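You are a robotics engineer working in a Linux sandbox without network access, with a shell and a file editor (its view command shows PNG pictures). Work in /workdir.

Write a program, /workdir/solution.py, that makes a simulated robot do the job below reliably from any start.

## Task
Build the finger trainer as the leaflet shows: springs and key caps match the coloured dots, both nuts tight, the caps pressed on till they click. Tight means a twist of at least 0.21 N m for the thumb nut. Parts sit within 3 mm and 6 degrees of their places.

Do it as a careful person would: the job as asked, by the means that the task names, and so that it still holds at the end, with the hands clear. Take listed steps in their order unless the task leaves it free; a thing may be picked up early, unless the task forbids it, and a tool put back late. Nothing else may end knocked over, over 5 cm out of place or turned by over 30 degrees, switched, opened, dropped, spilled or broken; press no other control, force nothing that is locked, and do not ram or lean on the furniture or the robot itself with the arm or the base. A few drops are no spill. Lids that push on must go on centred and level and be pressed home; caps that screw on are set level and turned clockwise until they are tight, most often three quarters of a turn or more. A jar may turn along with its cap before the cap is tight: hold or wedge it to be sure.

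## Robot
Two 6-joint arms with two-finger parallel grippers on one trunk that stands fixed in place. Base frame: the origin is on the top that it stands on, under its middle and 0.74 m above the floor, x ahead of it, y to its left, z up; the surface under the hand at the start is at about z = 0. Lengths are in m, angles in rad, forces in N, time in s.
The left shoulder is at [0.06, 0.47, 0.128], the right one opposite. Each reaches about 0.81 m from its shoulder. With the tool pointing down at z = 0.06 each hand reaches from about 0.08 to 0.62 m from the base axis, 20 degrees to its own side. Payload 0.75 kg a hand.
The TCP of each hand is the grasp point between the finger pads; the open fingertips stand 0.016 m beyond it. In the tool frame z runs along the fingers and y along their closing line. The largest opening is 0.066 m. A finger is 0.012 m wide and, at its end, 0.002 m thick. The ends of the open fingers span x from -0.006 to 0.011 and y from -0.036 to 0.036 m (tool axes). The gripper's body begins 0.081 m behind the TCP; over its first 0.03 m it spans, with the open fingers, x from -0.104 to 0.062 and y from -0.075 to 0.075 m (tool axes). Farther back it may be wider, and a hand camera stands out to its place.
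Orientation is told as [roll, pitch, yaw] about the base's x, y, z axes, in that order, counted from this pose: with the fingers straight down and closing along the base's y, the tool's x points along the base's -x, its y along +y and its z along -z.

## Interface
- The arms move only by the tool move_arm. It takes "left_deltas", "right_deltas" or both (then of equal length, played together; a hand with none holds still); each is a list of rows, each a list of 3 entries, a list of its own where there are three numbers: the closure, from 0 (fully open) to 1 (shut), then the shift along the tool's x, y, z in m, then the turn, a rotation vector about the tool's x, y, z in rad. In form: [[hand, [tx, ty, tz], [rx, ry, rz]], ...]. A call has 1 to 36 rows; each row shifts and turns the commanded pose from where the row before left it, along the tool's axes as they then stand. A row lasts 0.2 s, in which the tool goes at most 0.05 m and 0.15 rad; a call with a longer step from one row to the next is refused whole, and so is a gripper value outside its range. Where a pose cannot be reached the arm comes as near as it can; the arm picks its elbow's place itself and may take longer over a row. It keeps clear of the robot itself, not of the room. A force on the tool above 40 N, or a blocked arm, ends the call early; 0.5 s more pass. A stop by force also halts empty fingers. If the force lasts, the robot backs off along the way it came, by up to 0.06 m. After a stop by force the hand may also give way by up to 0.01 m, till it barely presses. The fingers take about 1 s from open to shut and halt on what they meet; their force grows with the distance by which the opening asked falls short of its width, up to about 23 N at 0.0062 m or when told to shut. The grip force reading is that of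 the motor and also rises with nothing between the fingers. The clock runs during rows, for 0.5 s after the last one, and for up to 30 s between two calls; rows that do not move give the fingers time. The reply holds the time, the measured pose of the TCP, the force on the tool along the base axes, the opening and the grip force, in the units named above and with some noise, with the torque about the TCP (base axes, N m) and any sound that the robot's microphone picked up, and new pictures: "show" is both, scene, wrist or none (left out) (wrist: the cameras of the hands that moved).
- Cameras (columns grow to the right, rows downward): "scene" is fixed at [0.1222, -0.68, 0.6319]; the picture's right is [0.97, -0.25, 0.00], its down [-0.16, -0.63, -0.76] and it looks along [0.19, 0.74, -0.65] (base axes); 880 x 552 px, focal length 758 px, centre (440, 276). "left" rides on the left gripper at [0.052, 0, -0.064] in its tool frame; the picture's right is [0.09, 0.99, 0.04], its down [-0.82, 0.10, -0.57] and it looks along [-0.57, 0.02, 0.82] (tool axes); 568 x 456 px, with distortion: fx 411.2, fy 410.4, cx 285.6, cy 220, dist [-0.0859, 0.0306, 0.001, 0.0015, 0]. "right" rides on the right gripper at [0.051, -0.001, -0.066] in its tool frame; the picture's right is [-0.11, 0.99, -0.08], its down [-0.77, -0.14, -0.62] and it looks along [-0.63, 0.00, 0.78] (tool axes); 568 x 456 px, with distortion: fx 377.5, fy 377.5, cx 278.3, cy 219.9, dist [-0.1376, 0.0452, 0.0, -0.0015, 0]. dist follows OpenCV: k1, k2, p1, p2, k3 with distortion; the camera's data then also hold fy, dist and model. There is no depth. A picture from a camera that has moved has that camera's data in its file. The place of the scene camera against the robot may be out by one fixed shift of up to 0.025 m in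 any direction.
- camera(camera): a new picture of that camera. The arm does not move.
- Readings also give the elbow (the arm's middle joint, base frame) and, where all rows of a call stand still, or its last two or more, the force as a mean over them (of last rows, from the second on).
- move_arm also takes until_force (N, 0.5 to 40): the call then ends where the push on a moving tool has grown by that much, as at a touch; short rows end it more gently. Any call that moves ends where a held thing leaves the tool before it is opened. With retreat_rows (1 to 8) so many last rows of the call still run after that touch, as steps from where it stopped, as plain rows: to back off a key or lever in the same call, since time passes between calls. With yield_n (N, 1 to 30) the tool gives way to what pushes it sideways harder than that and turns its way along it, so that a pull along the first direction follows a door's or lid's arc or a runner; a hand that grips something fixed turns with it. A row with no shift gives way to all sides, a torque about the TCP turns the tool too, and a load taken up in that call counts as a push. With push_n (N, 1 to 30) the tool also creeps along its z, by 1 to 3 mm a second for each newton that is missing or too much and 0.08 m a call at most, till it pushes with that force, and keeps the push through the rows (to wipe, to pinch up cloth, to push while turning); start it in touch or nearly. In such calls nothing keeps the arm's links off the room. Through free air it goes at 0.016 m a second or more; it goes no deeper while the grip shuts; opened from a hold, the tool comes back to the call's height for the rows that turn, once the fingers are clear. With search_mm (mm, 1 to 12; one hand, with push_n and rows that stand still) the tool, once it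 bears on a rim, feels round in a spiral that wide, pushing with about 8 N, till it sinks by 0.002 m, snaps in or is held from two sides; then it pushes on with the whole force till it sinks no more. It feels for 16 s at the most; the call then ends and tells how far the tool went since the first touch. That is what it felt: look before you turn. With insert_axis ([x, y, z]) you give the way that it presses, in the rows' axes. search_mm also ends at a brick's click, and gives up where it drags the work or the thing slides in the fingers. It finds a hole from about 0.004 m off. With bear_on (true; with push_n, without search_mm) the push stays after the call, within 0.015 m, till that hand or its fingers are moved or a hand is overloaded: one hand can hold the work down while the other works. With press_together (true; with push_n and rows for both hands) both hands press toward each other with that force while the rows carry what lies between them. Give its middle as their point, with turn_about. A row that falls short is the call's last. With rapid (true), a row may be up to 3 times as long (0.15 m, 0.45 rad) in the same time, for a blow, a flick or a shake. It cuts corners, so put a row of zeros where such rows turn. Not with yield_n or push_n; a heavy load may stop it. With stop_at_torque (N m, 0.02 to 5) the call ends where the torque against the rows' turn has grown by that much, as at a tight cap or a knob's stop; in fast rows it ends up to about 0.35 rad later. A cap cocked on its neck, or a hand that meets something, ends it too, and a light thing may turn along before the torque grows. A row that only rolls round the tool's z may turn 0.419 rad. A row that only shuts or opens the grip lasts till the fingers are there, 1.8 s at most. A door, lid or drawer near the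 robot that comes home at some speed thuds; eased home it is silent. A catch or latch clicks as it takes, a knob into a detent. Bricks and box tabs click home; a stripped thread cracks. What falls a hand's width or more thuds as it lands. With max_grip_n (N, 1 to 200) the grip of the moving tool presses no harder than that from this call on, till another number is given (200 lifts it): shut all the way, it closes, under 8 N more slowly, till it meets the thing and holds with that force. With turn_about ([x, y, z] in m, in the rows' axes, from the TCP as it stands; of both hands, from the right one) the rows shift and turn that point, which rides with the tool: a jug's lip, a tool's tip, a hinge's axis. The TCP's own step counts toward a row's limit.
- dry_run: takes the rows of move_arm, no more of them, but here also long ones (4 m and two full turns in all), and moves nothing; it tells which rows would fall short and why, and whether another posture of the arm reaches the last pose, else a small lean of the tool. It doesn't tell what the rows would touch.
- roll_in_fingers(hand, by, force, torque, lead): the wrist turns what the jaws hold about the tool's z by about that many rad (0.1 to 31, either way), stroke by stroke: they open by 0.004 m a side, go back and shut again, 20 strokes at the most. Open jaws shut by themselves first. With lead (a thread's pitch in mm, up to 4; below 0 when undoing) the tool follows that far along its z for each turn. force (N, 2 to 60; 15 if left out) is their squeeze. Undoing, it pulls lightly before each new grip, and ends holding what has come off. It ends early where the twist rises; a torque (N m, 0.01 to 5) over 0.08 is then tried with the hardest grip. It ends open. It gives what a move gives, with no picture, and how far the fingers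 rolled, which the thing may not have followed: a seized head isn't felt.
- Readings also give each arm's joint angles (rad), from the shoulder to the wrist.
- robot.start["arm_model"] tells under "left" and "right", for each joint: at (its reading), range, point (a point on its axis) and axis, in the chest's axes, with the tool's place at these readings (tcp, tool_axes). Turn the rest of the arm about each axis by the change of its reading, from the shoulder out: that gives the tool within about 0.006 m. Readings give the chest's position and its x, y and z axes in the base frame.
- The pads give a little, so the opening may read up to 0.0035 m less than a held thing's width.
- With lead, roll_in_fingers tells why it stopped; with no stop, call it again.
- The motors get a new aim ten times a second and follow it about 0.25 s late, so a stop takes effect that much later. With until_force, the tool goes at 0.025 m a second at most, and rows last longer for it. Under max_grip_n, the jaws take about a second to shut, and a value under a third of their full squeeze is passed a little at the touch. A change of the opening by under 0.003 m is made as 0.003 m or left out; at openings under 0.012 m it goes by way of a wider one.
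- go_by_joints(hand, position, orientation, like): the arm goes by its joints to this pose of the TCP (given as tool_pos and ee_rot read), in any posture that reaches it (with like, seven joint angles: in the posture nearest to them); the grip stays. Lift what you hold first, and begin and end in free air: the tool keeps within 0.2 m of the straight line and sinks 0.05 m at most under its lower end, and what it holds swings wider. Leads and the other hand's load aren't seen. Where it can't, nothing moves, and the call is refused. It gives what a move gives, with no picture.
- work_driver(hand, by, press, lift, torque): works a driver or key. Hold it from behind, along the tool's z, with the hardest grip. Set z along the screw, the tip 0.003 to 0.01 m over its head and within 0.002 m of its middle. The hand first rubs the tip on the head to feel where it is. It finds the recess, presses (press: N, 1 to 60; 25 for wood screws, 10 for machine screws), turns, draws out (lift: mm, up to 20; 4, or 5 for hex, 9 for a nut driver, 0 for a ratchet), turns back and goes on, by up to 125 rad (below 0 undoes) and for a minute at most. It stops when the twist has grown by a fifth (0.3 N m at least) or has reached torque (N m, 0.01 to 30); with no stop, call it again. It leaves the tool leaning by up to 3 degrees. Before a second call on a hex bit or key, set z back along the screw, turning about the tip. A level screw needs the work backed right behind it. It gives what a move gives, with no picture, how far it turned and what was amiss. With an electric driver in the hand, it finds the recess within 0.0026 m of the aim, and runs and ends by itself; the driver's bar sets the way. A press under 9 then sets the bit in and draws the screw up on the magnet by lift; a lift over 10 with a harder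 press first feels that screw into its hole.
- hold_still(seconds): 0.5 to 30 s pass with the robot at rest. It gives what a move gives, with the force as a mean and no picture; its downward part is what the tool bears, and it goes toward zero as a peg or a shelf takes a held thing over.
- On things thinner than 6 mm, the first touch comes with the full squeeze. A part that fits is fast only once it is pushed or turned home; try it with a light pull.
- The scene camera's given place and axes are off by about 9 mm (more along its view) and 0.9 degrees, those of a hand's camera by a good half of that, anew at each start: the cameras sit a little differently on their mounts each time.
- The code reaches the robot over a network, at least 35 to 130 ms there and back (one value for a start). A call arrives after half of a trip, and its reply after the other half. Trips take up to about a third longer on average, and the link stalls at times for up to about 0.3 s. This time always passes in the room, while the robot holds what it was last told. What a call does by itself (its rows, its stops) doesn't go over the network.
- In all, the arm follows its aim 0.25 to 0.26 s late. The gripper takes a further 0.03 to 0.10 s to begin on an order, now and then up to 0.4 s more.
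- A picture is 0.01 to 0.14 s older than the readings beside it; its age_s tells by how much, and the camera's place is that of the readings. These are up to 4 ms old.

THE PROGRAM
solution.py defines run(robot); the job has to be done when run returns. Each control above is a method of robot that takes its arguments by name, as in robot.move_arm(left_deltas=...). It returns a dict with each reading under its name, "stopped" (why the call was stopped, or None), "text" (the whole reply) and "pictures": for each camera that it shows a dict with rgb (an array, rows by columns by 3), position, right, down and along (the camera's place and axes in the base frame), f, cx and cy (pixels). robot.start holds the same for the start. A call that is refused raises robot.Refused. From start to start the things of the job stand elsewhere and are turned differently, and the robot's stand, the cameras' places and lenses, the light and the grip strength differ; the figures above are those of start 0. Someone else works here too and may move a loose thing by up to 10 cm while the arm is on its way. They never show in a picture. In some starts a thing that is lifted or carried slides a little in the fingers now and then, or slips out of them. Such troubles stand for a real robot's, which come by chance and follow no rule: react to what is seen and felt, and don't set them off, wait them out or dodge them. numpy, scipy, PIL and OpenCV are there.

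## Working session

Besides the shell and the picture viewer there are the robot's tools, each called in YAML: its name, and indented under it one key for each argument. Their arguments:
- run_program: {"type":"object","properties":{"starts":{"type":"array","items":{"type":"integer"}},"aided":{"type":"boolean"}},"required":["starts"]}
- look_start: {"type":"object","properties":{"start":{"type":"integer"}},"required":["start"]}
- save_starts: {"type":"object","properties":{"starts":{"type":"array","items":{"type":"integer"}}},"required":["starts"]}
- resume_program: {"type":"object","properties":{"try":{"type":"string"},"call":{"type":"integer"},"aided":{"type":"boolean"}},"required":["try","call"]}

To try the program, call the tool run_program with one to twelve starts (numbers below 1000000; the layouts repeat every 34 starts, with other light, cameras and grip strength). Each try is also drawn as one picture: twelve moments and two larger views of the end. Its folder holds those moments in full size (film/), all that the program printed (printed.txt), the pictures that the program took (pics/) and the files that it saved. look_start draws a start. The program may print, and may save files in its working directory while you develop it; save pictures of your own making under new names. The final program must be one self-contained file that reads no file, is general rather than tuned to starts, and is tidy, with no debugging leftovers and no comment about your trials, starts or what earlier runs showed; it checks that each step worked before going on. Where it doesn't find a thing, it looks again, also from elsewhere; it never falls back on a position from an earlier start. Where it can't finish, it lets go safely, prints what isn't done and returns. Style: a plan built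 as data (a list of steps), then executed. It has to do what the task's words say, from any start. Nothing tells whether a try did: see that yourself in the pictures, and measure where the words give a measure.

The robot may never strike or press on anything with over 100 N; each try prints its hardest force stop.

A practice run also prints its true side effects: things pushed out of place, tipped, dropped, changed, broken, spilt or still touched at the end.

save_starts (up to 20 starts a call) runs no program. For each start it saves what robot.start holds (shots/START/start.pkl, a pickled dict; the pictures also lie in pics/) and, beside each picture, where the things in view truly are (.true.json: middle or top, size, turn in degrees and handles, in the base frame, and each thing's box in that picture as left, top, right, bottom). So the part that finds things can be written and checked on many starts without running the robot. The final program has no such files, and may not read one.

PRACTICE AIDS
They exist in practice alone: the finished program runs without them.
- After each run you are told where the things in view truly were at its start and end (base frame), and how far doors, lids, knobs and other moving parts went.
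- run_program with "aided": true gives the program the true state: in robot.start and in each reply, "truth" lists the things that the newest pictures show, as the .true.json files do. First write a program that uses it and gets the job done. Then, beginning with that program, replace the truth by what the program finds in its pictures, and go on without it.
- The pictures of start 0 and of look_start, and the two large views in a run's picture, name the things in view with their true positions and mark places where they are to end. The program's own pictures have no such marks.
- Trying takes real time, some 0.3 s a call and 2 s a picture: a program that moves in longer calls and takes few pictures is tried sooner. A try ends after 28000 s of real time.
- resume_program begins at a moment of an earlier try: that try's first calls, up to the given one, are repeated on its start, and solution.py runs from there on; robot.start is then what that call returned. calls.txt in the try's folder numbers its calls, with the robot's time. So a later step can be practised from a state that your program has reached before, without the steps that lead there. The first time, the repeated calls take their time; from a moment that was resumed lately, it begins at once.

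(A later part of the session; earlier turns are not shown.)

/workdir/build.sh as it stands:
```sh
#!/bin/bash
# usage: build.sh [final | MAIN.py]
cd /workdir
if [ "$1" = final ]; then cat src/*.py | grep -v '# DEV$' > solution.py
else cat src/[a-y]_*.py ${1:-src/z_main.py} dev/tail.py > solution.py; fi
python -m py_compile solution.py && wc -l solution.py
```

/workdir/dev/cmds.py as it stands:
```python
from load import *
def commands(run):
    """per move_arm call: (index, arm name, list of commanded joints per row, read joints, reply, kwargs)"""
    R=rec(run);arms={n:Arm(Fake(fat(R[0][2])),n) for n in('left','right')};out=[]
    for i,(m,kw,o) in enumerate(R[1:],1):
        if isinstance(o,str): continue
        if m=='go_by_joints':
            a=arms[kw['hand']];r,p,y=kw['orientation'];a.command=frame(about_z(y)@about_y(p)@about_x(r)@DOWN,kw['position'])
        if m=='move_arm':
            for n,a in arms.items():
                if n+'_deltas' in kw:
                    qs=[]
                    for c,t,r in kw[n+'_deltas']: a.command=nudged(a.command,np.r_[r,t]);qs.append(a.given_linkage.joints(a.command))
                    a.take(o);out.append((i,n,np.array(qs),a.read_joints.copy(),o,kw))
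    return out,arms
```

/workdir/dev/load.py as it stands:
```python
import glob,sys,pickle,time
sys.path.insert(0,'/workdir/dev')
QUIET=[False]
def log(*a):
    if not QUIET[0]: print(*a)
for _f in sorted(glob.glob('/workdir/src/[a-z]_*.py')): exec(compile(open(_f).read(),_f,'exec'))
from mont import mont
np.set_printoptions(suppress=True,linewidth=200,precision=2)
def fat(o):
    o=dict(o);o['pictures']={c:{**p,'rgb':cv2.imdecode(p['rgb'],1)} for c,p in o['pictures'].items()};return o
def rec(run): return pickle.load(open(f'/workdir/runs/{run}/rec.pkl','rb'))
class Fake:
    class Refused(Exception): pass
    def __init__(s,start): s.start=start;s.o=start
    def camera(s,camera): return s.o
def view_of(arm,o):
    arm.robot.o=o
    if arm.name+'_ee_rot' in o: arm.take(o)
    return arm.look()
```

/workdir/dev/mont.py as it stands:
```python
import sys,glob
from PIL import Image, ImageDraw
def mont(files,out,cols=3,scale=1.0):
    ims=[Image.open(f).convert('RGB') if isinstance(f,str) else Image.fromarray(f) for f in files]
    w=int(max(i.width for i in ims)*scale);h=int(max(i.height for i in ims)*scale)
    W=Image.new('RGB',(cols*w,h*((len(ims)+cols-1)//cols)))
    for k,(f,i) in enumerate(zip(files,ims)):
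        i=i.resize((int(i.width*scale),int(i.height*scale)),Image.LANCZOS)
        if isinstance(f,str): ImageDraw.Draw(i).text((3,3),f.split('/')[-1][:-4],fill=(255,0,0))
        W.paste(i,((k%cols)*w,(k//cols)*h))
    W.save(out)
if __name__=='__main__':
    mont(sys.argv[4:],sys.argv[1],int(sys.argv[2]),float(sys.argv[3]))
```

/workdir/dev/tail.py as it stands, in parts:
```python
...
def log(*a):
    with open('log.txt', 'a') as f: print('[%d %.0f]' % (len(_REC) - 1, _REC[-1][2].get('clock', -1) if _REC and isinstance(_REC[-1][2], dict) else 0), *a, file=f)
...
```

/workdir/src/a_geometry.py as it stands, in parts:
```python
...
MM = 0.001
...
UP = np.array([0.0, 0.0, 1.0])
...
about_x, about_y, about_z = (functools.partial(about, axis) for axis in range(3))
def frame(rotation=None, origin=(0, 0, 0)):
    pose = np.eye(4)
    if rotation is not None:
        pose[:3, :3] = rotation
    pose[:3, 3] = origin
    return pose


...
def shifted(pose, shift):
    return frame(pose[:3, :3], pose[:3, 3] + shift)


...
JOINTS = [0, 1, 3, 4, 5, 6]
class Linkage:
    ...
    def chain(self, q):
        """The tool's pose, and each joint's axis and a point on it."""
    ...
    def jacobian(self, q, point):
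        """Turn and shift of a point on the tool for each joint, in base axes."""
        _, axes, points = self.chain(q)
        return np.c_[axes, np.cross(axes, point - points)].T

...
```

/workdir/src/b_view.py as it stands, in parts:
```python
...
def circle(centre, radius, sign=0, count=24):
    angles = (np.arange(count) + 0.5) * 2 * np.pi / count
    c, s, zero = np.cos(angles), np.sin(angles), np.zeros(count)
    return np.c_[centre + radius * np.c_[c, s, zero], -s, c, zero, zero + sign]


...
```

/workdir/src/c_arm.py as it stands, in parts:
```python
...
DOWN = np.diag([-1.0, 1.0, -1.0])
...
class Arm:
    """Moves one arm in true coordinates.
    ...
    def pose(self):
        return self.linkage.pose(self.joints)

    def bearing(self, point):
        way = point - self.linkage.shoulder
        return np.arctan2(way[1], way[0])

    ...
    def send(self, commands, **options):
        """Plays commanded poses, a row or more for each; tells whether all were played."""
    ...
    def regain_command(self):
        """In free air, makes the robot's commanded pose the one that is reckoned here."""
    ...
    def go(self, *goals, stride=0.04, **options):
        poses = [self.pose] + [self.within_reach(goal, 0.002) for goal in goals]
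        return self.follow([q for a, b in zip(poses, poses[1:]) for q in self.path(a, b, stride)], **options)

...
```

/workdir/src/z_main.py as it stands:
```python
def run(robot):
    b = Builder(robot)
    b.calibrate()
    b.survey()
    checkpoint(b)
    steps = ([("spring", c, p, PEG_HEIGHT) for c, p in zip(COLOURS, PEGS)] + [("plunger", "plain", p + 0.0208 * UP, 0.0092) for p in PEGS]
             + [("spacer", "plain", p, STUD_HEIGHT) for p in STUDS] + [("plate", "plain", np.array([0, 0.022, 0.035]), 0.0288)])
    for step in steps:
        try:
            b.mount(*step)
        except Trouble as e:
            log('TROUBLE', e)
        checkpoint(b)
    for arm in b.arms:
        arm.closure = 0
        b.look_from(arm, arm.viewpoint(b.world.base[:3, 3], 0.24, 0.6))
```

```bash
cd /workdir/dev && cat > t13.py <<'E'
from cmds import *
np.set_printoptions(precision=1,formatter={'float':lambda x:'%3.0f'%x})
C,arms=commands(sys.argv[1])
def tau(c):
    a=arms[c[1]];q=c[3];J=a.given_linkage.jacobian(q,a.given_linkage.chain(q)[2][3]);o=c[4]
    return np.r_[(J[3:].T@np.r_[o[c[1]+'_ft_force']])[:3]*10,(np.array(c[4][c[1]+'_moment'])@about_z(q[0])*100)[1]]
def ja(c): return np.array(c[4][c[1]+'_joint angles'])[JOINTS]
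z=C[1];k=[0,1,2,4]
for c in C[1:]:
    print(c[0],(c[2][-1]-z[2][-1])[k]*1e3,(c[3]-z[3])[k]*1e3,tau(c))
E
ls ../runs | tail -n 1; python t13.py 012_start2
```

```text
012_start2
4 [  0   0   0   0] [  0   0   0   0] [  2 -13 -12  18]
5 [  0  -0   0   0] [ -0   1   3  -4] [  1 -16 -14  24]
6 [  0  -0   0   0] [ -0   0   4  -4] [ -3 -14 -12  23]
7 [  0  -0   0   0] [ -0   0   4  -4] [ -1 -15 -13  22]
8 [  0  -0   0   0] [ -0   1   3  -4] [  4 -14 -12  24]
9 [  0  -0   0   0] [ -0   1   3  -4] [ -1 -13 -12  22]
10 [  0  -0   0   0] [ -0   1   3  -4] [  4 -11 -11  20]
11 [ -0   2   0  -0] [ -0   0   4  -3] [  4 -14 -12  25]
12 [  0   4   0  -0] [ -0   1   2  -4] [  1 -12  -8  27]
13 [  0   6   0   0] [  0   1   6  -8] [  1 -16 -13  24]
14 [  0   8   0   0] [ -1   3  12 -10] [ -0 -16   5 -15]
15 [  0  10   0   0] [ -0  10   9  -2] [  2 -13  11  -9]
16 [  0  12   0  -0] [ -0  10   9  -2] [  7 -17   2  12]
17 [  0  14   0  -0] [ -0   9  11  -5] [  6 -18  -2  22]
18 [  0  16   0  -0] [ -0  15   8  -5] [  5 -14   8 -11]
19 [ -0  10   0   0] [ -1  16   5  -4] [  3  -8  -3  22]
20 [  0   4   0  -0] [ -1  16   2  -1] [ -1  -4  12 -20]
21 [  0  -2   0   0] [ -0  17  -1   1] [  3   5  -7  26]
22 [  0  -8   0   0] [ -0  15   4  -6] [ -5   8   4 -14]
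23 [  0 -14  -0   0] [ -0  16   2  -1] [  1  13  -7  20]
24 [  0 -20   0   0] [ -1  17   3  -4] [  5  18  -9  17]
25 [  0 -26  -0   0] [ -1  15   4  -4] [  1  26   1  15]
26 [ -0 -32   0   0] [ -1  13   6  -1] [  3  29  16 -23]
27 [  0 -38  -0   0] [ -1   2   6  -2] [ -2  28   1  16]
28 [  0 -44   0   0] [ -1   2   0   3] [ -1  27  10  -5]
29 [ -0 -50   0   0] [ -0  -9  -1  -0] [  1  24  -7  20]
30 [  0 -56  -0   0] [ -0 -16   2  -2] [ -4  29  -0  -2]
31 [  0 -50  -0   0] [ -1 -18  15 -13] [ -4  25  -1  12]
32 [  0 -44  -0   0] [ -1 -19  14  -9] [  0  15  10 -13]
33 [  0 -38  -0   0] [ -1 -18   9  -4] [  3   8  14 -23]
34 [ -0 -32  -0   0] [ -1 -18   8  -3] [ -5   5  13 -19]
35 [  0 -26  -0   0] [ -1 -18   8  -4] [  1  -7   4 -27]
36 [  0 -20  -0   0] [ -0 -20  11 -11] [  2  -3  -8  22]
37 [  0 -14  -0   0] [ -0 -19  11 -10] [ -4 -11 -11  27]
38 [  0  -8  -0   0] [ -1  -6   3   1] [  3 -13  12 -20]
39 [  0  -2  -0   0] [ -0  -5   4  -5] [  4 -13 -11  22]
40 [  0   4  -0   0] [ -1   5   6  -5] [  2 -16   5 -23]
41 [  0  10  -0   0] [ -0   5   9  -9] [  1 -15  -5  24]
42 [  0  16  -0   0] [ -1  22  -4   4] [  7 -14  12 -18]
43 [  0  16   3   0] [ -1  22  -4   4] [  7 -14 -12  24]
44 [  0  16   6   0] [ -1  23   2  -1] [ -4 -10 -12  23]
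45 [ -0  16   9   0] [ -1  23   7  -4] [  3  -8 -11   4]
46 [ -0  16  12   0] [ -1  21  23 -12] [  1  -7 -13  25]
47 [ -0  16  15   0] [ -1  22  32 -17] [  0  -4 -12  27]
48 [ -0  16  18   0] [ -1  21  33 -16] [ -4   6   1 -22]
49 [ -0  16  21   0] [ -1  22  32  -8] [ -1  -7   1 -21]
50 [ -0  16  24   0] [ -1  21  32  -9] [ -0  -3  -4   1]
51 [ -0  16  21   0] [ -1  21  32  -9] [  0  -3  -4  -0]
52 [  0  16  18   0] [ -1  22  31  -6] [ -2  -5   3   9]
53 [  0  16  15   0] [ -1  22  31  -8] [ -2  -4  14 -20]
54 [  0  16  12   0] [ -1  21  20  -3] [ -1  -9  12 -16]
55 [  0  16   9   0] [ -1  21  20  -3] [  1  -6  11  -1]
56 [ -0  16   6   0] [ -1  22  17  -1] [  1  -7  12 -23]
57 [ -0  16   3   0] [ -1  21  23 -14] [  0   4  10 -20]
58 [ -0  16  -0   0] [ -1  22  15  -7] [ -1  -3  14 -20]
59 [ -0  16  -3   0] [ -1  22   6  -0] [  6  -7  13 -23]
60 [ -0  16  -6   0] [ -2  22  -2   2] [  3 -10   1  12]
61 [ -0  16  -9   0] [ -2  21  -1  -1] [  7  -8   7  -7]
62 [ -0  16 -12   0] [ -2  21  -1  -1] [  1 -12   8  -0]
63 [ -0  16  -9   0] [ -2  21  -1  -3] [  4  -4  -4  20]
64 [  0  16  -6   0] [ -2  23  -2  -4] [ -5  -2  -9  21]
65 [  0  16  -3   0] [ -2  22   6 -11] [  5  -2 -10  26]
66 [ -0  16  -0   0] [ -2  21  11  -8] [  4 -10   7 -22]
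67 [ -0  16   3   0] [ -2  22   8  -5] [  4 -10  -3  11]
68 [ -0  16   6   0] [ -2  21  11  -8] [ -2  -9 -12  24]
69 [ -0  16   9   0] [ -2  21  12  -9] [  1  -2  -5 -22]
70 [ -0  16  12   0] [ -2  22  13  -7] [  2  -6  -9   2]
71 [ -0  16  15   0] [ -2  21  21  -9] [  0  -4  -6  -1]
72 [ -0  16  18   0] [ -1  21  28 -11] [  0  -2 -10  22]
73 [ -0  16  18  -3] [ -1  21  28 -11] [ -3  -6 -12  27]
74 [ -0  16  18  -6] [ -1  21  28 -11] [  2 -13   3  -7]
75 [ -0  16  18  -9] [ -2  20  27 -11] [  1  -7   5  -3]
76 [ -0  16  18 -12] [ -2  21  25 -10] [  1 -13   3  14]
77 [ -0  16  18 -15] [ -1  22  20 -10] [ -1  -9   6  15]
78 [ -0  16  18 -18] [ -1  22  21 -12] [  3 -19   8  15]
79 [ -0  16  18 -15] [ -1  22  21 -12] [ -2 -13   9  11]
80 [ -0  16  18 -12] [ -2  22  21 -14] [ -2  -7  -4  19]
81 [ -0  16  18  -9] [ -2  22  21 -14] [ -1 -11  -7  21]
82 [ -0  16  18  -6] [ -2  23  21 -10] [  4 -11   9 -21]
83 [ -0  16  18  -3] [ -2  22  23 -11] [ -5  -8  -4  -8]
84 [ -0  16  18   0] [ -2  22  22 -10] [  4  -5 -10   8]
85 [ -0  16  18   3] [ -2  21  23  -7] [ -1  -4  -2 -12]
86 [ -0  16  18   6] [ -2  21  25  -6] [ -2  -3  -6 -23]
87 [ -0  16  18   9] [ -2  21  25  -6] [ -2  -0  -4 -21]
88 [ -0  16  18  12] [ -2  21  29  -4] [  1  -4  -1 -25]
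89 [ -0  16  18   9] [ -2  20  31  -3] [  4   3   5 -19]
90 [ -0  16  18   6] [ -1  21  30  -1] [  4  -1  11 -22]
91 [ -0  16  18   3] [ -1  22  29  -0] [ -2  -9   8   1]
92 [ -0  16  18   0] [ -2  23  19   5] [  0 -17   3  -2]
93 [ -0  16  18  -3] [ -2  23  19   5] [ -6 -15  -3  25]
94 [ -0  16  18  -6] [ -1  21  25  -9] [ -1  -9 -11  22]
95 [ -0  16  18  -9] [ -1  21  25  -9] [ -7 -11  -0  11]
96 [ -0  16  18 -12] [ -1  22  22  -8] [  0 -15   9   9]
97 [ -0  16  18 -15] [ -1  22  22  -8] [ -3 -15   8  13]
98 [ -0  16  18 -18] [ -1  22  26 -24] [  2  -7  -8  20]
99 [  1  16  18 -18] [ -1  22  26 -24] [  1  -6  -7  21]
100 [  2  16  18 -18] [ -2  22  27 -26] [ -3  -5 -12  26]
101 [  3  16  18 -18] [ -2  22  27 -26] [  1  -4 -10  21]
102 [  4  16  18 -18] [ -2  22  27 -26] [  3  -3  -9  23]
103 [  5  16  18 -18] [ -0  21  27 -27] [ -2  -1  -7  14]
104 [  6  16  18 -18] [ -0  21  27 -27] [ -4  -9   1  -1]
105 [  7  16  18 -18] [  1  22  26 -26] [  0  -8  -9  16]
106 [  8  16  18 -18] [  4  23  25 -26] [ -3  -5   1   6]
107 [  9  16  18 -18] [  4  23  25 -26] [ -6  -5   1   5]
108 [ 10  16  18 -18] [  4  22  26 -26] [  1  -3  -5  18]
109 [  9  16  18 -18] [  5  22  26 -26] [ -2  -0  -5  18]
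110 [  8  16  18 -18] [  5  22  26 -26] [ -3  -9  -8  14]
111 [  7  16  18 -18] [  5  22  26 -26] [  3  -4  -5  11]
112 [  6  16  18 -18] [  3  22  26 -26] [  1  -3  -3  10]
113 [  5  16  18 -18] [  3  22  26 -26] [  2  -3  -5  19]
114 [  4  16  18 -18] [  3  22  26 -26] [ -0  -5  -6  14]
115 [  3  16  18 -18] [  2  21  28 -27] [  7  -5  -4  11]
116 [  2  16  18 -18] [  2  21  28 -27] [  1 -10  -6  13]
117 [  1  16  18 -18] [  2  21  28 -27] [  2  -7  -5  13]
118 [  0  16  18 -18] [  0  23  24 -24] [  2  -6  -5  10]
119 [ -1  16  18 -18] [  0  23  24 -24] [  0  -8  -5  10]
120 [ -2  16  18 -18] [ -2  23  25 -25] [ -1  -2   2  -6]
121 [ -2 -29  18 -18] [ -4  13  26 -20] [  2  31  16 -27]
122 [ -2  16  18 -18] [ -5  13  26 -22] [  7 -15  -5  22]
123 [ -2 -29  18 -18] [ -4  13  19 -17] [  1  25  16 -23]
124 [ -2  16  18 -18] [ -4  14  18 -17] [ -6 -16  -4  20]
125 [ -2 -29  18 -18] [ -4  17  15 -20] [  3  27  13 -19]
126 [ -2  16  18 -18] [ -5  15  18 -18] [ -3 -19  -2  17]
127 [ -2 -29  18 -18] [ -4  16  15 -16] [ -3  26  15 -22]
128 [ -2  16  18 -18] [ -5  16  16 -20] [  2 -13   3 -15]
129 [ -2  16  18 -18] [ -5  17  15 -19] [ -4 -15  -2   2]
130 [ -2  16  18 -18] [ -5  17  15 -19] [ -6 -12   1   2]
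131 [ -2  16  18 -18] [ -5  17  15 -19] [ -3  -8   2  -1]
132 [ -2  16  18 -18] [ -5  17  15 -19] [  2 -11  -1   4]
```

```bash
cd /workdir/dev && cat > t14.py <<'E'
from cmds import *
import importlib.util;print(importlib.util.find_spec('matplotlib'))
C,arms=commands(sys.argv[1]);C=C[1:]
def tau(c):
    a=arms[c[1]];q=c[3];J=a.given_linkage.jacobian(q,a.given_linkage.chain(q)[2][3]);o=c[4]
    return np.r_[(J[3:].T@np.r_[o[c[1]+'_ft_force']])[:3],(np.array(c[4][c[1]+'_moment'])@about_z(q[0]))[1]]
a=arms['left'];q=C[0][3];J=a.given_linkage.jacobian(q,a.given_linkage.pose(q)[:3,3]);B=about_z(q[0])
J3=np.array([B[:,0]@J[3:],J[5],B[:,1]@J[:3]])[:,[1,2,4]];print(J3,np.linalg.inv(J3))
T=np.array([tau(c)[1:] for c in C]);L=np.array([(c[3]-c[2][-1])[[1,2,4]] for c in C])
# residual = J3 (L - T*k)
A=np.concatenate([np.c_[T*J3[i],np.full(len(T),i==0),np.full(len(T),i==1)]*w for i,w in((0,2),(1,1))]);b=np.concatenate([L@J3[i]*w for i,w in((0,2),(1,1))])
k=np.linalg.lstsq(A,b,rcond=None)[0];print(1/k[:3],k[3:]*1e3)
R=(L-T*k[:3])@J3.T*1e3;print(R.std(0))
cmd=np.array([c[2][-1][[1,2,4]] for c in C]);cmd=(cmd-cmd[0])@J3.T*1e3
im=np.full((900,1400,3),255,np.uint8)
for i,s in enumerate((15,5,3)):
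    for X,col in((cmd[:,i],(255,0,0)),(cmd[:,i]+R[:,i]-R[:,i].mean(),(0,0,255))):
        P=np.c_[np.arange(len(X))*10+20,120+300*i-(X-cmd[:,i].mean())*s].astype(np.int32);cv2.polylines(im,[P],False,col,1,cv2.LINE_AA)
        for p in P: cv2.circle(im,tuple(p.tolist()),2,col,-1)
cv2.imwrite('../view/a.png',im)
E
python t14.py 012_start2
```

```text
None
[[-0.02 -0.22 -0.2 ]
 [-0.53 -0.3   0.  ]
 [ 1.    1.    1.  ]] [[ 4.73 -0.28  0.94]
 [-8.41 -2.84 -1.68]
 [ 3.69  3.12  1.73]]
[110.6  240.67  70.44] [ -1.41 -13.04]
[0.58 1.76 5.11]
```

View /workdir/view/a.png

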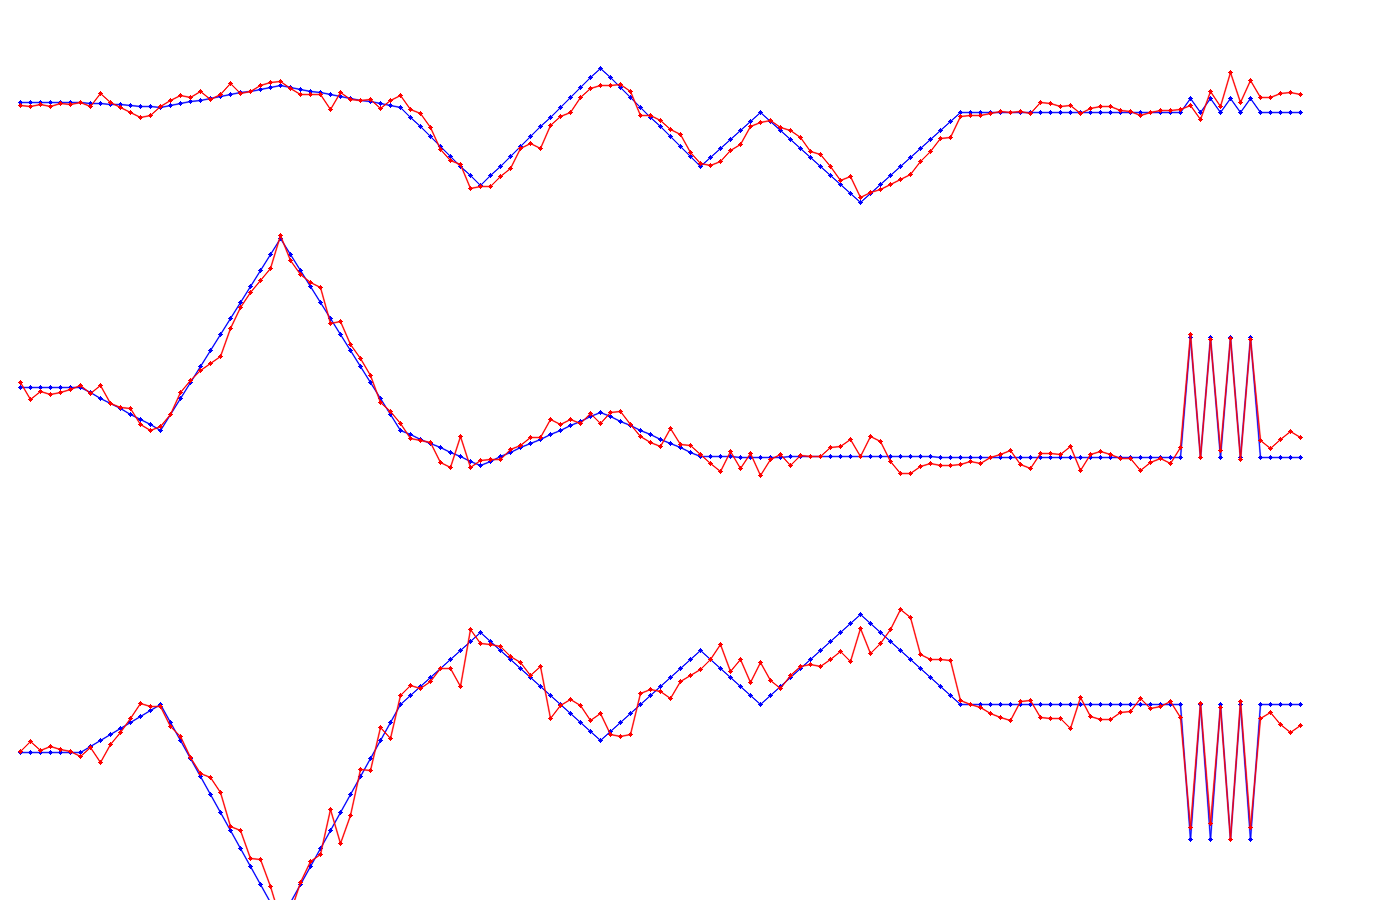

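```bash
cd /workdir && cat > dev/m1.py <<'E'
def run(robot):
    arm = Arm(robot, 'left'); other = Arm(robot, 'right')
    arm.regain_command(); other.regain_command(); other.go(other.home)
    rng = np.random.default_rng(int(abs(robot.start['left_tool_pos'][0]) * 1e4))
    for spot in ([0.31, 0.0, 0.10], [0.30, 0.11, 0.10]):
      for dz, gain, kick in ((2, 0, 0), (1.2, 0.6, 1), (2, 0.6, 1), (2, 1, 1), (3, 0.6, 1)):
        spot = np.array(spot)
        B = about_z(arm.bearing(spot))
        pose = frame(B @ about_z(rng.uniform(-1, 1)) @ about_y(rng.uniform(-.2, .2)) @ DOWN, spot)
        arm.go(shifted(pose, [*rng.uniform(-0.02, 0.02, 2), 0.07]), shifted(pose, 0.06 * UP))
        arm.go(shifted(pose, 0.03 * UP), stride=0.012)
        E = []; way = 0
        for i in range(12):
            e = (arm.pose[:3, 3] - spot) @ B; E.append(e * 1e3)
            d = np.array([-gain * e[0], 0, -dz * MM])
            if kick and abs(e[1]) > 0.45 * MM:
                slack = ((arm.command[:3, 3] - arm.pose[:3, 3]) @ B)[1]
                w = -np.sign(e[1])
                d[1] = -e[1] * gain + w * max(0, 0.9 * MM - w * slack)
            arm.send([shifted(arm.command, B @ d)])
        E = np.array(E)
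        log(dz, gain, '\n r', E[:, 0].round(1), '\n t', E[:, 1].round(1), '\n dz', np.diff(E[:, 2]).round(1))
E
./build.sh dev/m1.py
```

```text
1325 solution.py
```

run_program:
  starts: [2,3]

```text
start 2: the program ran to its end; ended at 140 s after 143 calls; force stops 0; side effects: none; picture: runs/013_start2/film.png
truly, at the start (base frame, m): trainer base middle [0.274, -0.023, 0.046], turned -99.0 degrees; black spring middle [0.346, 0.124, 0.022], turned 95.0 degrees; plunger middle [0.464, 0.138, 0.028], turned -75.0 degrees; blue spring middle [0.388, 0.122, 0.022], turned 38.0 degrees; plunger middle [0.514, 0.005, 0.028], turned 100.0 degrees; green spring middle [0.423, 0.195, 0.022], turned 177.0 degrees; plunger middle [0.511, -0.079, 0.028], turned -28.0 degrees; red spring middle [0.322, 0.197, 0.022], turned -4.0 degrees; plunger middle [0.477, -0.096, 0.031], turned -167.0 degrees; yellow spring middle [0.284, 0.143, 0.022], turned 82.0 degrees; plunger middle [0.473, -0.148, 0.031], turned 59.0 degrees; guide plate middle [0.411, -0.041, 0.022], turned 70.0 degrees; spacer middle [0.315, 0.228, 0.024], turned 147.0 degrees; spacer middle [0.339, -0.265, 0.024], turned 119.0 degrees; black key cap middle [0.265, -0.212, 0.013], turned -130.0 degrees; blue key cap middle [0.439, 0.108, 0.013], turned -41.0 degrees
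truly, at the end (base frame, m): trainer base middle [0.274, -0.023, 0.046], turned -99.0 degrees; black spring middle [0.346, 0.124, 0.022], turned 95.0 degrees; plunger middle [0.464, 0.138, 0.028], turned -75.0 degrees; blue spring middle [0.388, 0.122, 0.022], turned 38.0 degrees; plunger middle [0.514, 0.005, 0.028], turned 100.0 degrees; green spring middle [0.423, 0.195, 0.022], turned 177.0 degrees; plunger middle [0.511, -0.079, 0.028], turned -28.0 degrees; red spring middle [0.322, 0.197, 0.022], turned -4.0 degrees; plunger middle [0.477, -0.096, 0.031], turned -167.0 degrees; yellow spring middle [0.284, 0.143, 0.022], turned 82.0 degrees; plunger middle [0.473, -0.148, 0.031], turned 59.0 degrees; guide plate middle [0.411, -0.041, 0.022], turned 70.0 degrees; spacer middle [0.339, -0.265, 0.024], turned 119.0 degrees; black key cap middle [0.265, -0.212, 0.013], turned -130.0 degrees; blue key cap middle [0.439, 0.108, 0.013], turned -41.0 degrees; green key cap middle [0.476, -0.299, 0.013], turned 64.0 degrees

start 3: the program ran to its end; ended at 136 s after 143 calls; force stops 0; side effects: none; picture: runs/013_start3/film.png
truly, at the start (base frame, m): trainer base middle [0.278, 0.004, 0.051], turned -93.0 degrees; black spring middle [0.298, 0.169, 0.026], turned -63.0 degrees; plunger middle [0.498, 0.218, 0.033], turned -30.0 degrees; blue spring middle [0.336, -0.231, 0.026], turned -140.0 degrees; plunger middle [0.528, 0.063, 0.024], turned -92.0 degrees; green spring middle [0.294, 0.272, 0.026], turned -99.0 degrees; plunger middle [0.509, -0.006, 0.033], turned -26.0 degrees; red spring middle [0.268, 0.22, 0.026], turned -51.0 degrees; plunger middle [0.471, -0.059, 0.036], turned 165.0 degrees; yellow spring middle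 [0.413, 0.259, 0.026], turned -22.0 degrees; plunger middle [0.469, -0.112, 0.036], turned -93.0 degrees; guide plate middle [0.405, -0.004, 0.026], turned 83.0 degrees; spacer middle [0.32, 0.244, 0.029], turned -75.0 degrees; spacer middle [0.389, 0.167, 0.029], turned -30.0 degrees; black key cap middle [0.382, -0.232, 0.018], turned 13.0 degrees; blue key cap middle [0.259, -0.157, 0.018], turned -56.0 degrees
truly, at the end (base frame, m): trainer base middle [0.278, 0.004, 0.051], turned -93.0 degrees; black spring middle [0.298, 0.169, 0.026], turned -63.0 degrees; plunger middle [0.498, 0.218, 0.033], turned -30.0 degrees; blue spring middle [0.336, -0.231, 0.026], turned -140.0 degrees; plunger middle [0.528, 0.063, 0.024], turned -92.0 degrees; green spring middle [0.294, 0.272, 0.026], turned -99.0 degrees; plunger middle [0.509, -0.006, 0.033], turned -26.0 degrees; red spring middle [0.268, 0.22, 0.026], turned -51.0 degrees; plunger middle [0.471, -0.059, 0.036], turned 165.0 degrees; yellow spring middle [0.413, 0.259, 0.026], turned -22.0 degrees; plunger middle [0.469, -0.112, 0.036], turned -93.0 degrees; guide plate middle [0.405, -0.004, 0.026], turned 83.0 degrees; spacer middle [0.32, 0.244, 0.029], turned -75.0 degrees; spacer middle [0.389, 0.167, 0.029], turned -30.0 degrees; black key cap middle [0.382, -0.232, 0.018], turned 13.0 degrees; blue key cap middle [0.259, -0.157, 0.018], turned -56.0 degrees
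```

```bash
cd /workdir; cat runs/013_start*/log.txt
```

```text
[17 18] 2 0 
 r [-1.2 -1.5 -1.7 -2.  -1.8 -1.6 -1.9 -1.3 -1.4 -2.3 -1.7 -2.7] 
 t [ 0.1  0.1  0.1  0.4 -0.2 -0.3 -0.4 -0.2 -0.3 -0.3 -0.2 -0.4] 
 dz [-2.3 -1.8 -2.2 -1.2 -1.4 -2.5 -0.5 -1.7 -4.2 -0.3 -3.8]
[31 31] 1.2 0.6 
 r [-0.5  0.1  0.7  0.6 -0.3 -0.   0.1  0.6 -0.5 -0.1 -0.5 -0.5] 
 t [-0.2 -0.2 -0.2 -0.2 -0.1 -0.1 -0.2 -0.2 -0.2 -0.3  0.1 -0.2] 
 dz [-1.3 -0.3 -1.6 -2.8 -0.1 -1.4 -0.1 -2.6  0.  -1.9 -1.4]
[45 44] 2 0.6 
 r [-2.4 -2.  -1.4 -1.   0.2  1.6  0.8  0.  -0.1  0.8 -0.4  0.1] 
 t [-1.  -1.  -0.4 -0.5 -0.2 -0.4 -0.4 -0.1  0.   0.4  0.2  0.3] 
 dz [-0.   0.2  0.1 -0.  -0.1 -3.9 -4.2 -1.7 -0.4 -4.5 -0.1]
[59 58] 2 1 
 r [ 0.1 -0.  -0.1 -0.6  0.2  0.1  0.  -0.2 -0.8  0.1 -0.   0.2] 
 t [ 0.6 -0.4 -0.5 -0.6  0.4  0.5  0.1 -0.8 -0.8  0.   0.4  0.2] 
 dz [-1.8 -1.7 -1.9 -3.4 -2.1 -1.3 -2.  -2.8 -1.3 -3.  -1.3]
[73 72] 3 0.6 
 r [ 0.1 -0.7 -0.1 -0.  -0.8  0.   0.3  0.1 -0.4 -0.4 -0.5  0.2] 
 t [-0.6 -0.7 -0.3 -0.1  0.1  0.   0.4  0.3  0.2  0.8  0.1 -0.2] 
 dz [-1.9 -1.5 -2.  -5.  -0.7 -2.3 -3.4 -2.9 -1.9 -2.6 -2.2]
[87 86] 2 0 
 r [-0.5 -0.4  0.   0.2  0.5  0.8  0.9  0.6  0.6  0.4  0.   0.4] 
 t [-1.  -1.  -1.1 -1.  -1.1 -1.3 -1.  -1.7 -1.5 -1.5 -2.2 -2.1] 
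 dz [-2.5 -1.3 -3.  -1.5 -1.6 -2.5 -2.6 -1.8 -2.6 -1.6 -1.9]
[101 100] 1.2 0.6 
 r [ 0.6 -0.6 -0.4 -0.4 -0.1 -0.1  0.1  0.2  0.3  0.5  0.3  0.2] 
 t [ 1.1 -1.2 -1.3 -1.1 -0.8 -0.2  0.4  0.6 -0.2 -0.6 -0.3 -0.5] 
 dz [-2.1 -0.7 -0.6 -0.8 -0.9 -1.1 -1.5 -1.9 -0.7 -1.3 -0.7]
[115 113] 2 0.6 
 r [-0.9 -0.5  0.4  0.1  0.9 -0.7 -0.1 -0.4  0.   0.2  0.4 -0.4] 
 t [ 0.4  0.5  0.4  0.4  0.4  0.6  0.2 -0.9 -0.9 -0.8 -0.6  0.1] 
 dz [-1.6 -1.9 -2.2 -2.2 -2.9 -0.7 -1.9 -2.3 -1.7 -1.5 -1.9]
[129 127] 2 1 
 r [ 0.3 -0.2  0.4 -0.1 -0.6  0.1  0.4  0.   0.7 -0.3 -0.3 -0.1] 
 t [-0.2 -0.2  0.  -0.1 -0.5 -0.1  0.  -0.1 -0.1 -0.1 -0.1 -0.2] 
 dz [-2.9 -1.4 -3.2 -1.7 -1.5 -2.2 -2.4 -1.9 -2.9 -0.8 -2.1]
[143 140] 3 0.6 
 r [ 0.7  0.6 -0.2  0.1 -0.6 -0.4 -1.   0.2  0.   0.9  0.1  0.4] 
 t [ 1.2 -0.4 -1.  -0.9 -0.7 -0.8 -0.8 -0.1  0.6 -1.5 -1.5 -1.2] 
 dz [-2.5 -3.  -2.4 -3.5 -3.  -2.6 -3.7 -2.7 -3.1 -3.4 -3.7]
[143 140] cpu 0.832071556
[17 18] 2 0 
 r [ 1.3  0.6  0.5  0.3 -0.4  0.2 -0.4  0.6  0.3  0.3  0.6 -0.2] 
 t [ 0.2  0.1 -0.3 -0.5 -0.5 -0.5 -0.5 -0.6 -0.5 -0.6 -0.6 -0.4] 
 dz [-2.7 -2.5 -2.7 -2.  -0.8 -3.5 -0.8 -1.5 -1.5 -2.7 -2. ]
[31 31] 1.2 0.6 
 r [-0.4 -0.3 -0.  -0.3  0.4  0.5  0.2 -0.2 -0.7 -0.3 -0.1 -0.1] 
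 t [-0.   0.3  0.4  0.6  0.6  0.2  0.2  0.3 -0.2 -0.4 -0.4 -0.5] 
 dz [ 0.  -0.6 -0.6 -1.4 -1.4 -1.3 -2.1 -2.  -1.3 -0.1 -1.1]
[45 44] 2 0.6 
 r [-1.  -0.7 -0.3  0.4  0.7 -0.   0.6 -0.6 -1.2  0.   0.4 -0.4] 
 t [-0.2 -0.3 -0.2 -0.1 -0.2 -0.4 -0.4 -0.8 -1.2 -1.  -0.5 -0.1] 
 dz [-7.8 -1.  -0.3 -3.7 -4.9 -1.4 -7.3 -2.1 -0.2 -2.2 -3.7]
[59 58] 2 1 
 r [-0.9 -0.5 -0.2  1.1  0.4  0.4 -0.4  0.  -0.3  0.5 -0.  -0.5] 
 t [ 1.4  1.  -0.1 -0.7 -0.5 -0.1  0.5  0.4  0.6  0.3 -0.7 -0.4] 
 dz [-3.5 -4.1 -0.7 -2.4 -1.4 -3.2 -0.7 -2.  -1.5 -2.2 -2.8]
[73 70] 3 0.6 
 r [ 0.9  0.7  0.2  0.5  0.2  0.3  0.1 -0.2 -0.5  0.1 -0.  -0.3] 
 t [ 0.3  0.4  0.7  0.7  0.9  0.1 -0.   0.  -0.2  0.2  0.1  0.1] 
 dz [-5.3 -3.  -2.4 -3.1 -2.1 -3.2 -3.3 -2.9 -3.6 -2.5 -2.4]
[87 84] 2 0 
 r [ 1.7  1.7  1.2  0.9  0.6  0.3 -0.3  0.4  0.1 -0.2  0.6  0.4] 
 t [0.8 0.6 0.5 0.7 0.8 0.5 0.7 1.  1.1 1.3 1.1 1.1] 
 dz [-2.7 -2.4 -1.6 -1.7 -2.5 -1.4 -2.3 -2.5 -1.2 -2.2 -2.5]
[101 97] 1.2 0.6 
 r [ 0.8  0.8 -0.5 -0.5  0.6  0.6  0.6 -0.5 -0.2  0.2  0.3  0.5] 
 t [-0.8 -0.6 -0.6 -0.5  0.1  0.1  0.1  0.1  0.1  0.2  0.1  0.2] 
 dz [-1.8 -2.7 -0.4 -0.9 -1.6 -0.9 -2.5 -0.1 -0.8 -0.9 -0.8]
[115 110] 2 0.6 
 r [ 0.1  0.7  0.1 -0.1  0.2  0.2  0.7  0.5 -0.4 -1.  -0.5  0.2] 
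 t [-1.   0.3  0.4  0.6  0.9  0.6  0.6  0.6 -0.7 -0.4  0.2  0.2] 
 dz [-1.7 -2.8 -1.7 -2.3 -1.1 -2.7 -2.4 -2.2 -1.8 -1.8 -2.1]
[129 122] 2 1 
 r [-0.4  0.   0.2 -0.2 -0.5 -0.2  0.6 -0.3  0.1  0.  -0.4  0.9] 
 t [-0.2 -0.1 -0.1  0.  -0.  -0.2  0.1 -0.1  0.   0.   0.1  0.2] 
 dz [-1.7 -2.  -1.6 -2.2 -2.1 -2.6 -1.8 -1.4 -2.7 -1.2 -2.9]
[143 136] 3 0.6 
 r [ 0.2 -0.1 -0.2  0.8  0.5  0.2 -1.  -0.1 -0.3  0.3  0.1  0. ] 
 t [ 1.2  0.6  0.2  0.2  0.2 -0.   0.2 -0.1  0.3  0.1  0.2  0.2] 
 dz [-3.7 -2.  -3.5 -3.2 -2.5 -3.2 -2.6 -2.6 -3.4 -2.6 -3.1]
[143 136] cpu 0.797042463
```

```bash
cd /workdir/dev; cat > t15.py <<'E'
from load import *
R=rec('011_start2')
ims=[fat(o)['pictures'] for m,k,o in R[:50] if not isinstance(o,str) and o['pictures']]
print(len(ims))
L=[p[c]['rgb'] for p in ims[1:] for c in p]
mont([L[i] for i in (1,5,10,14,28,40)],'../view/a.png',3,1.0)
E
python t15.py; ls ../view | head -50
```

```text
44
a.png
b.png
m0.png
m1.png
m2.png
```

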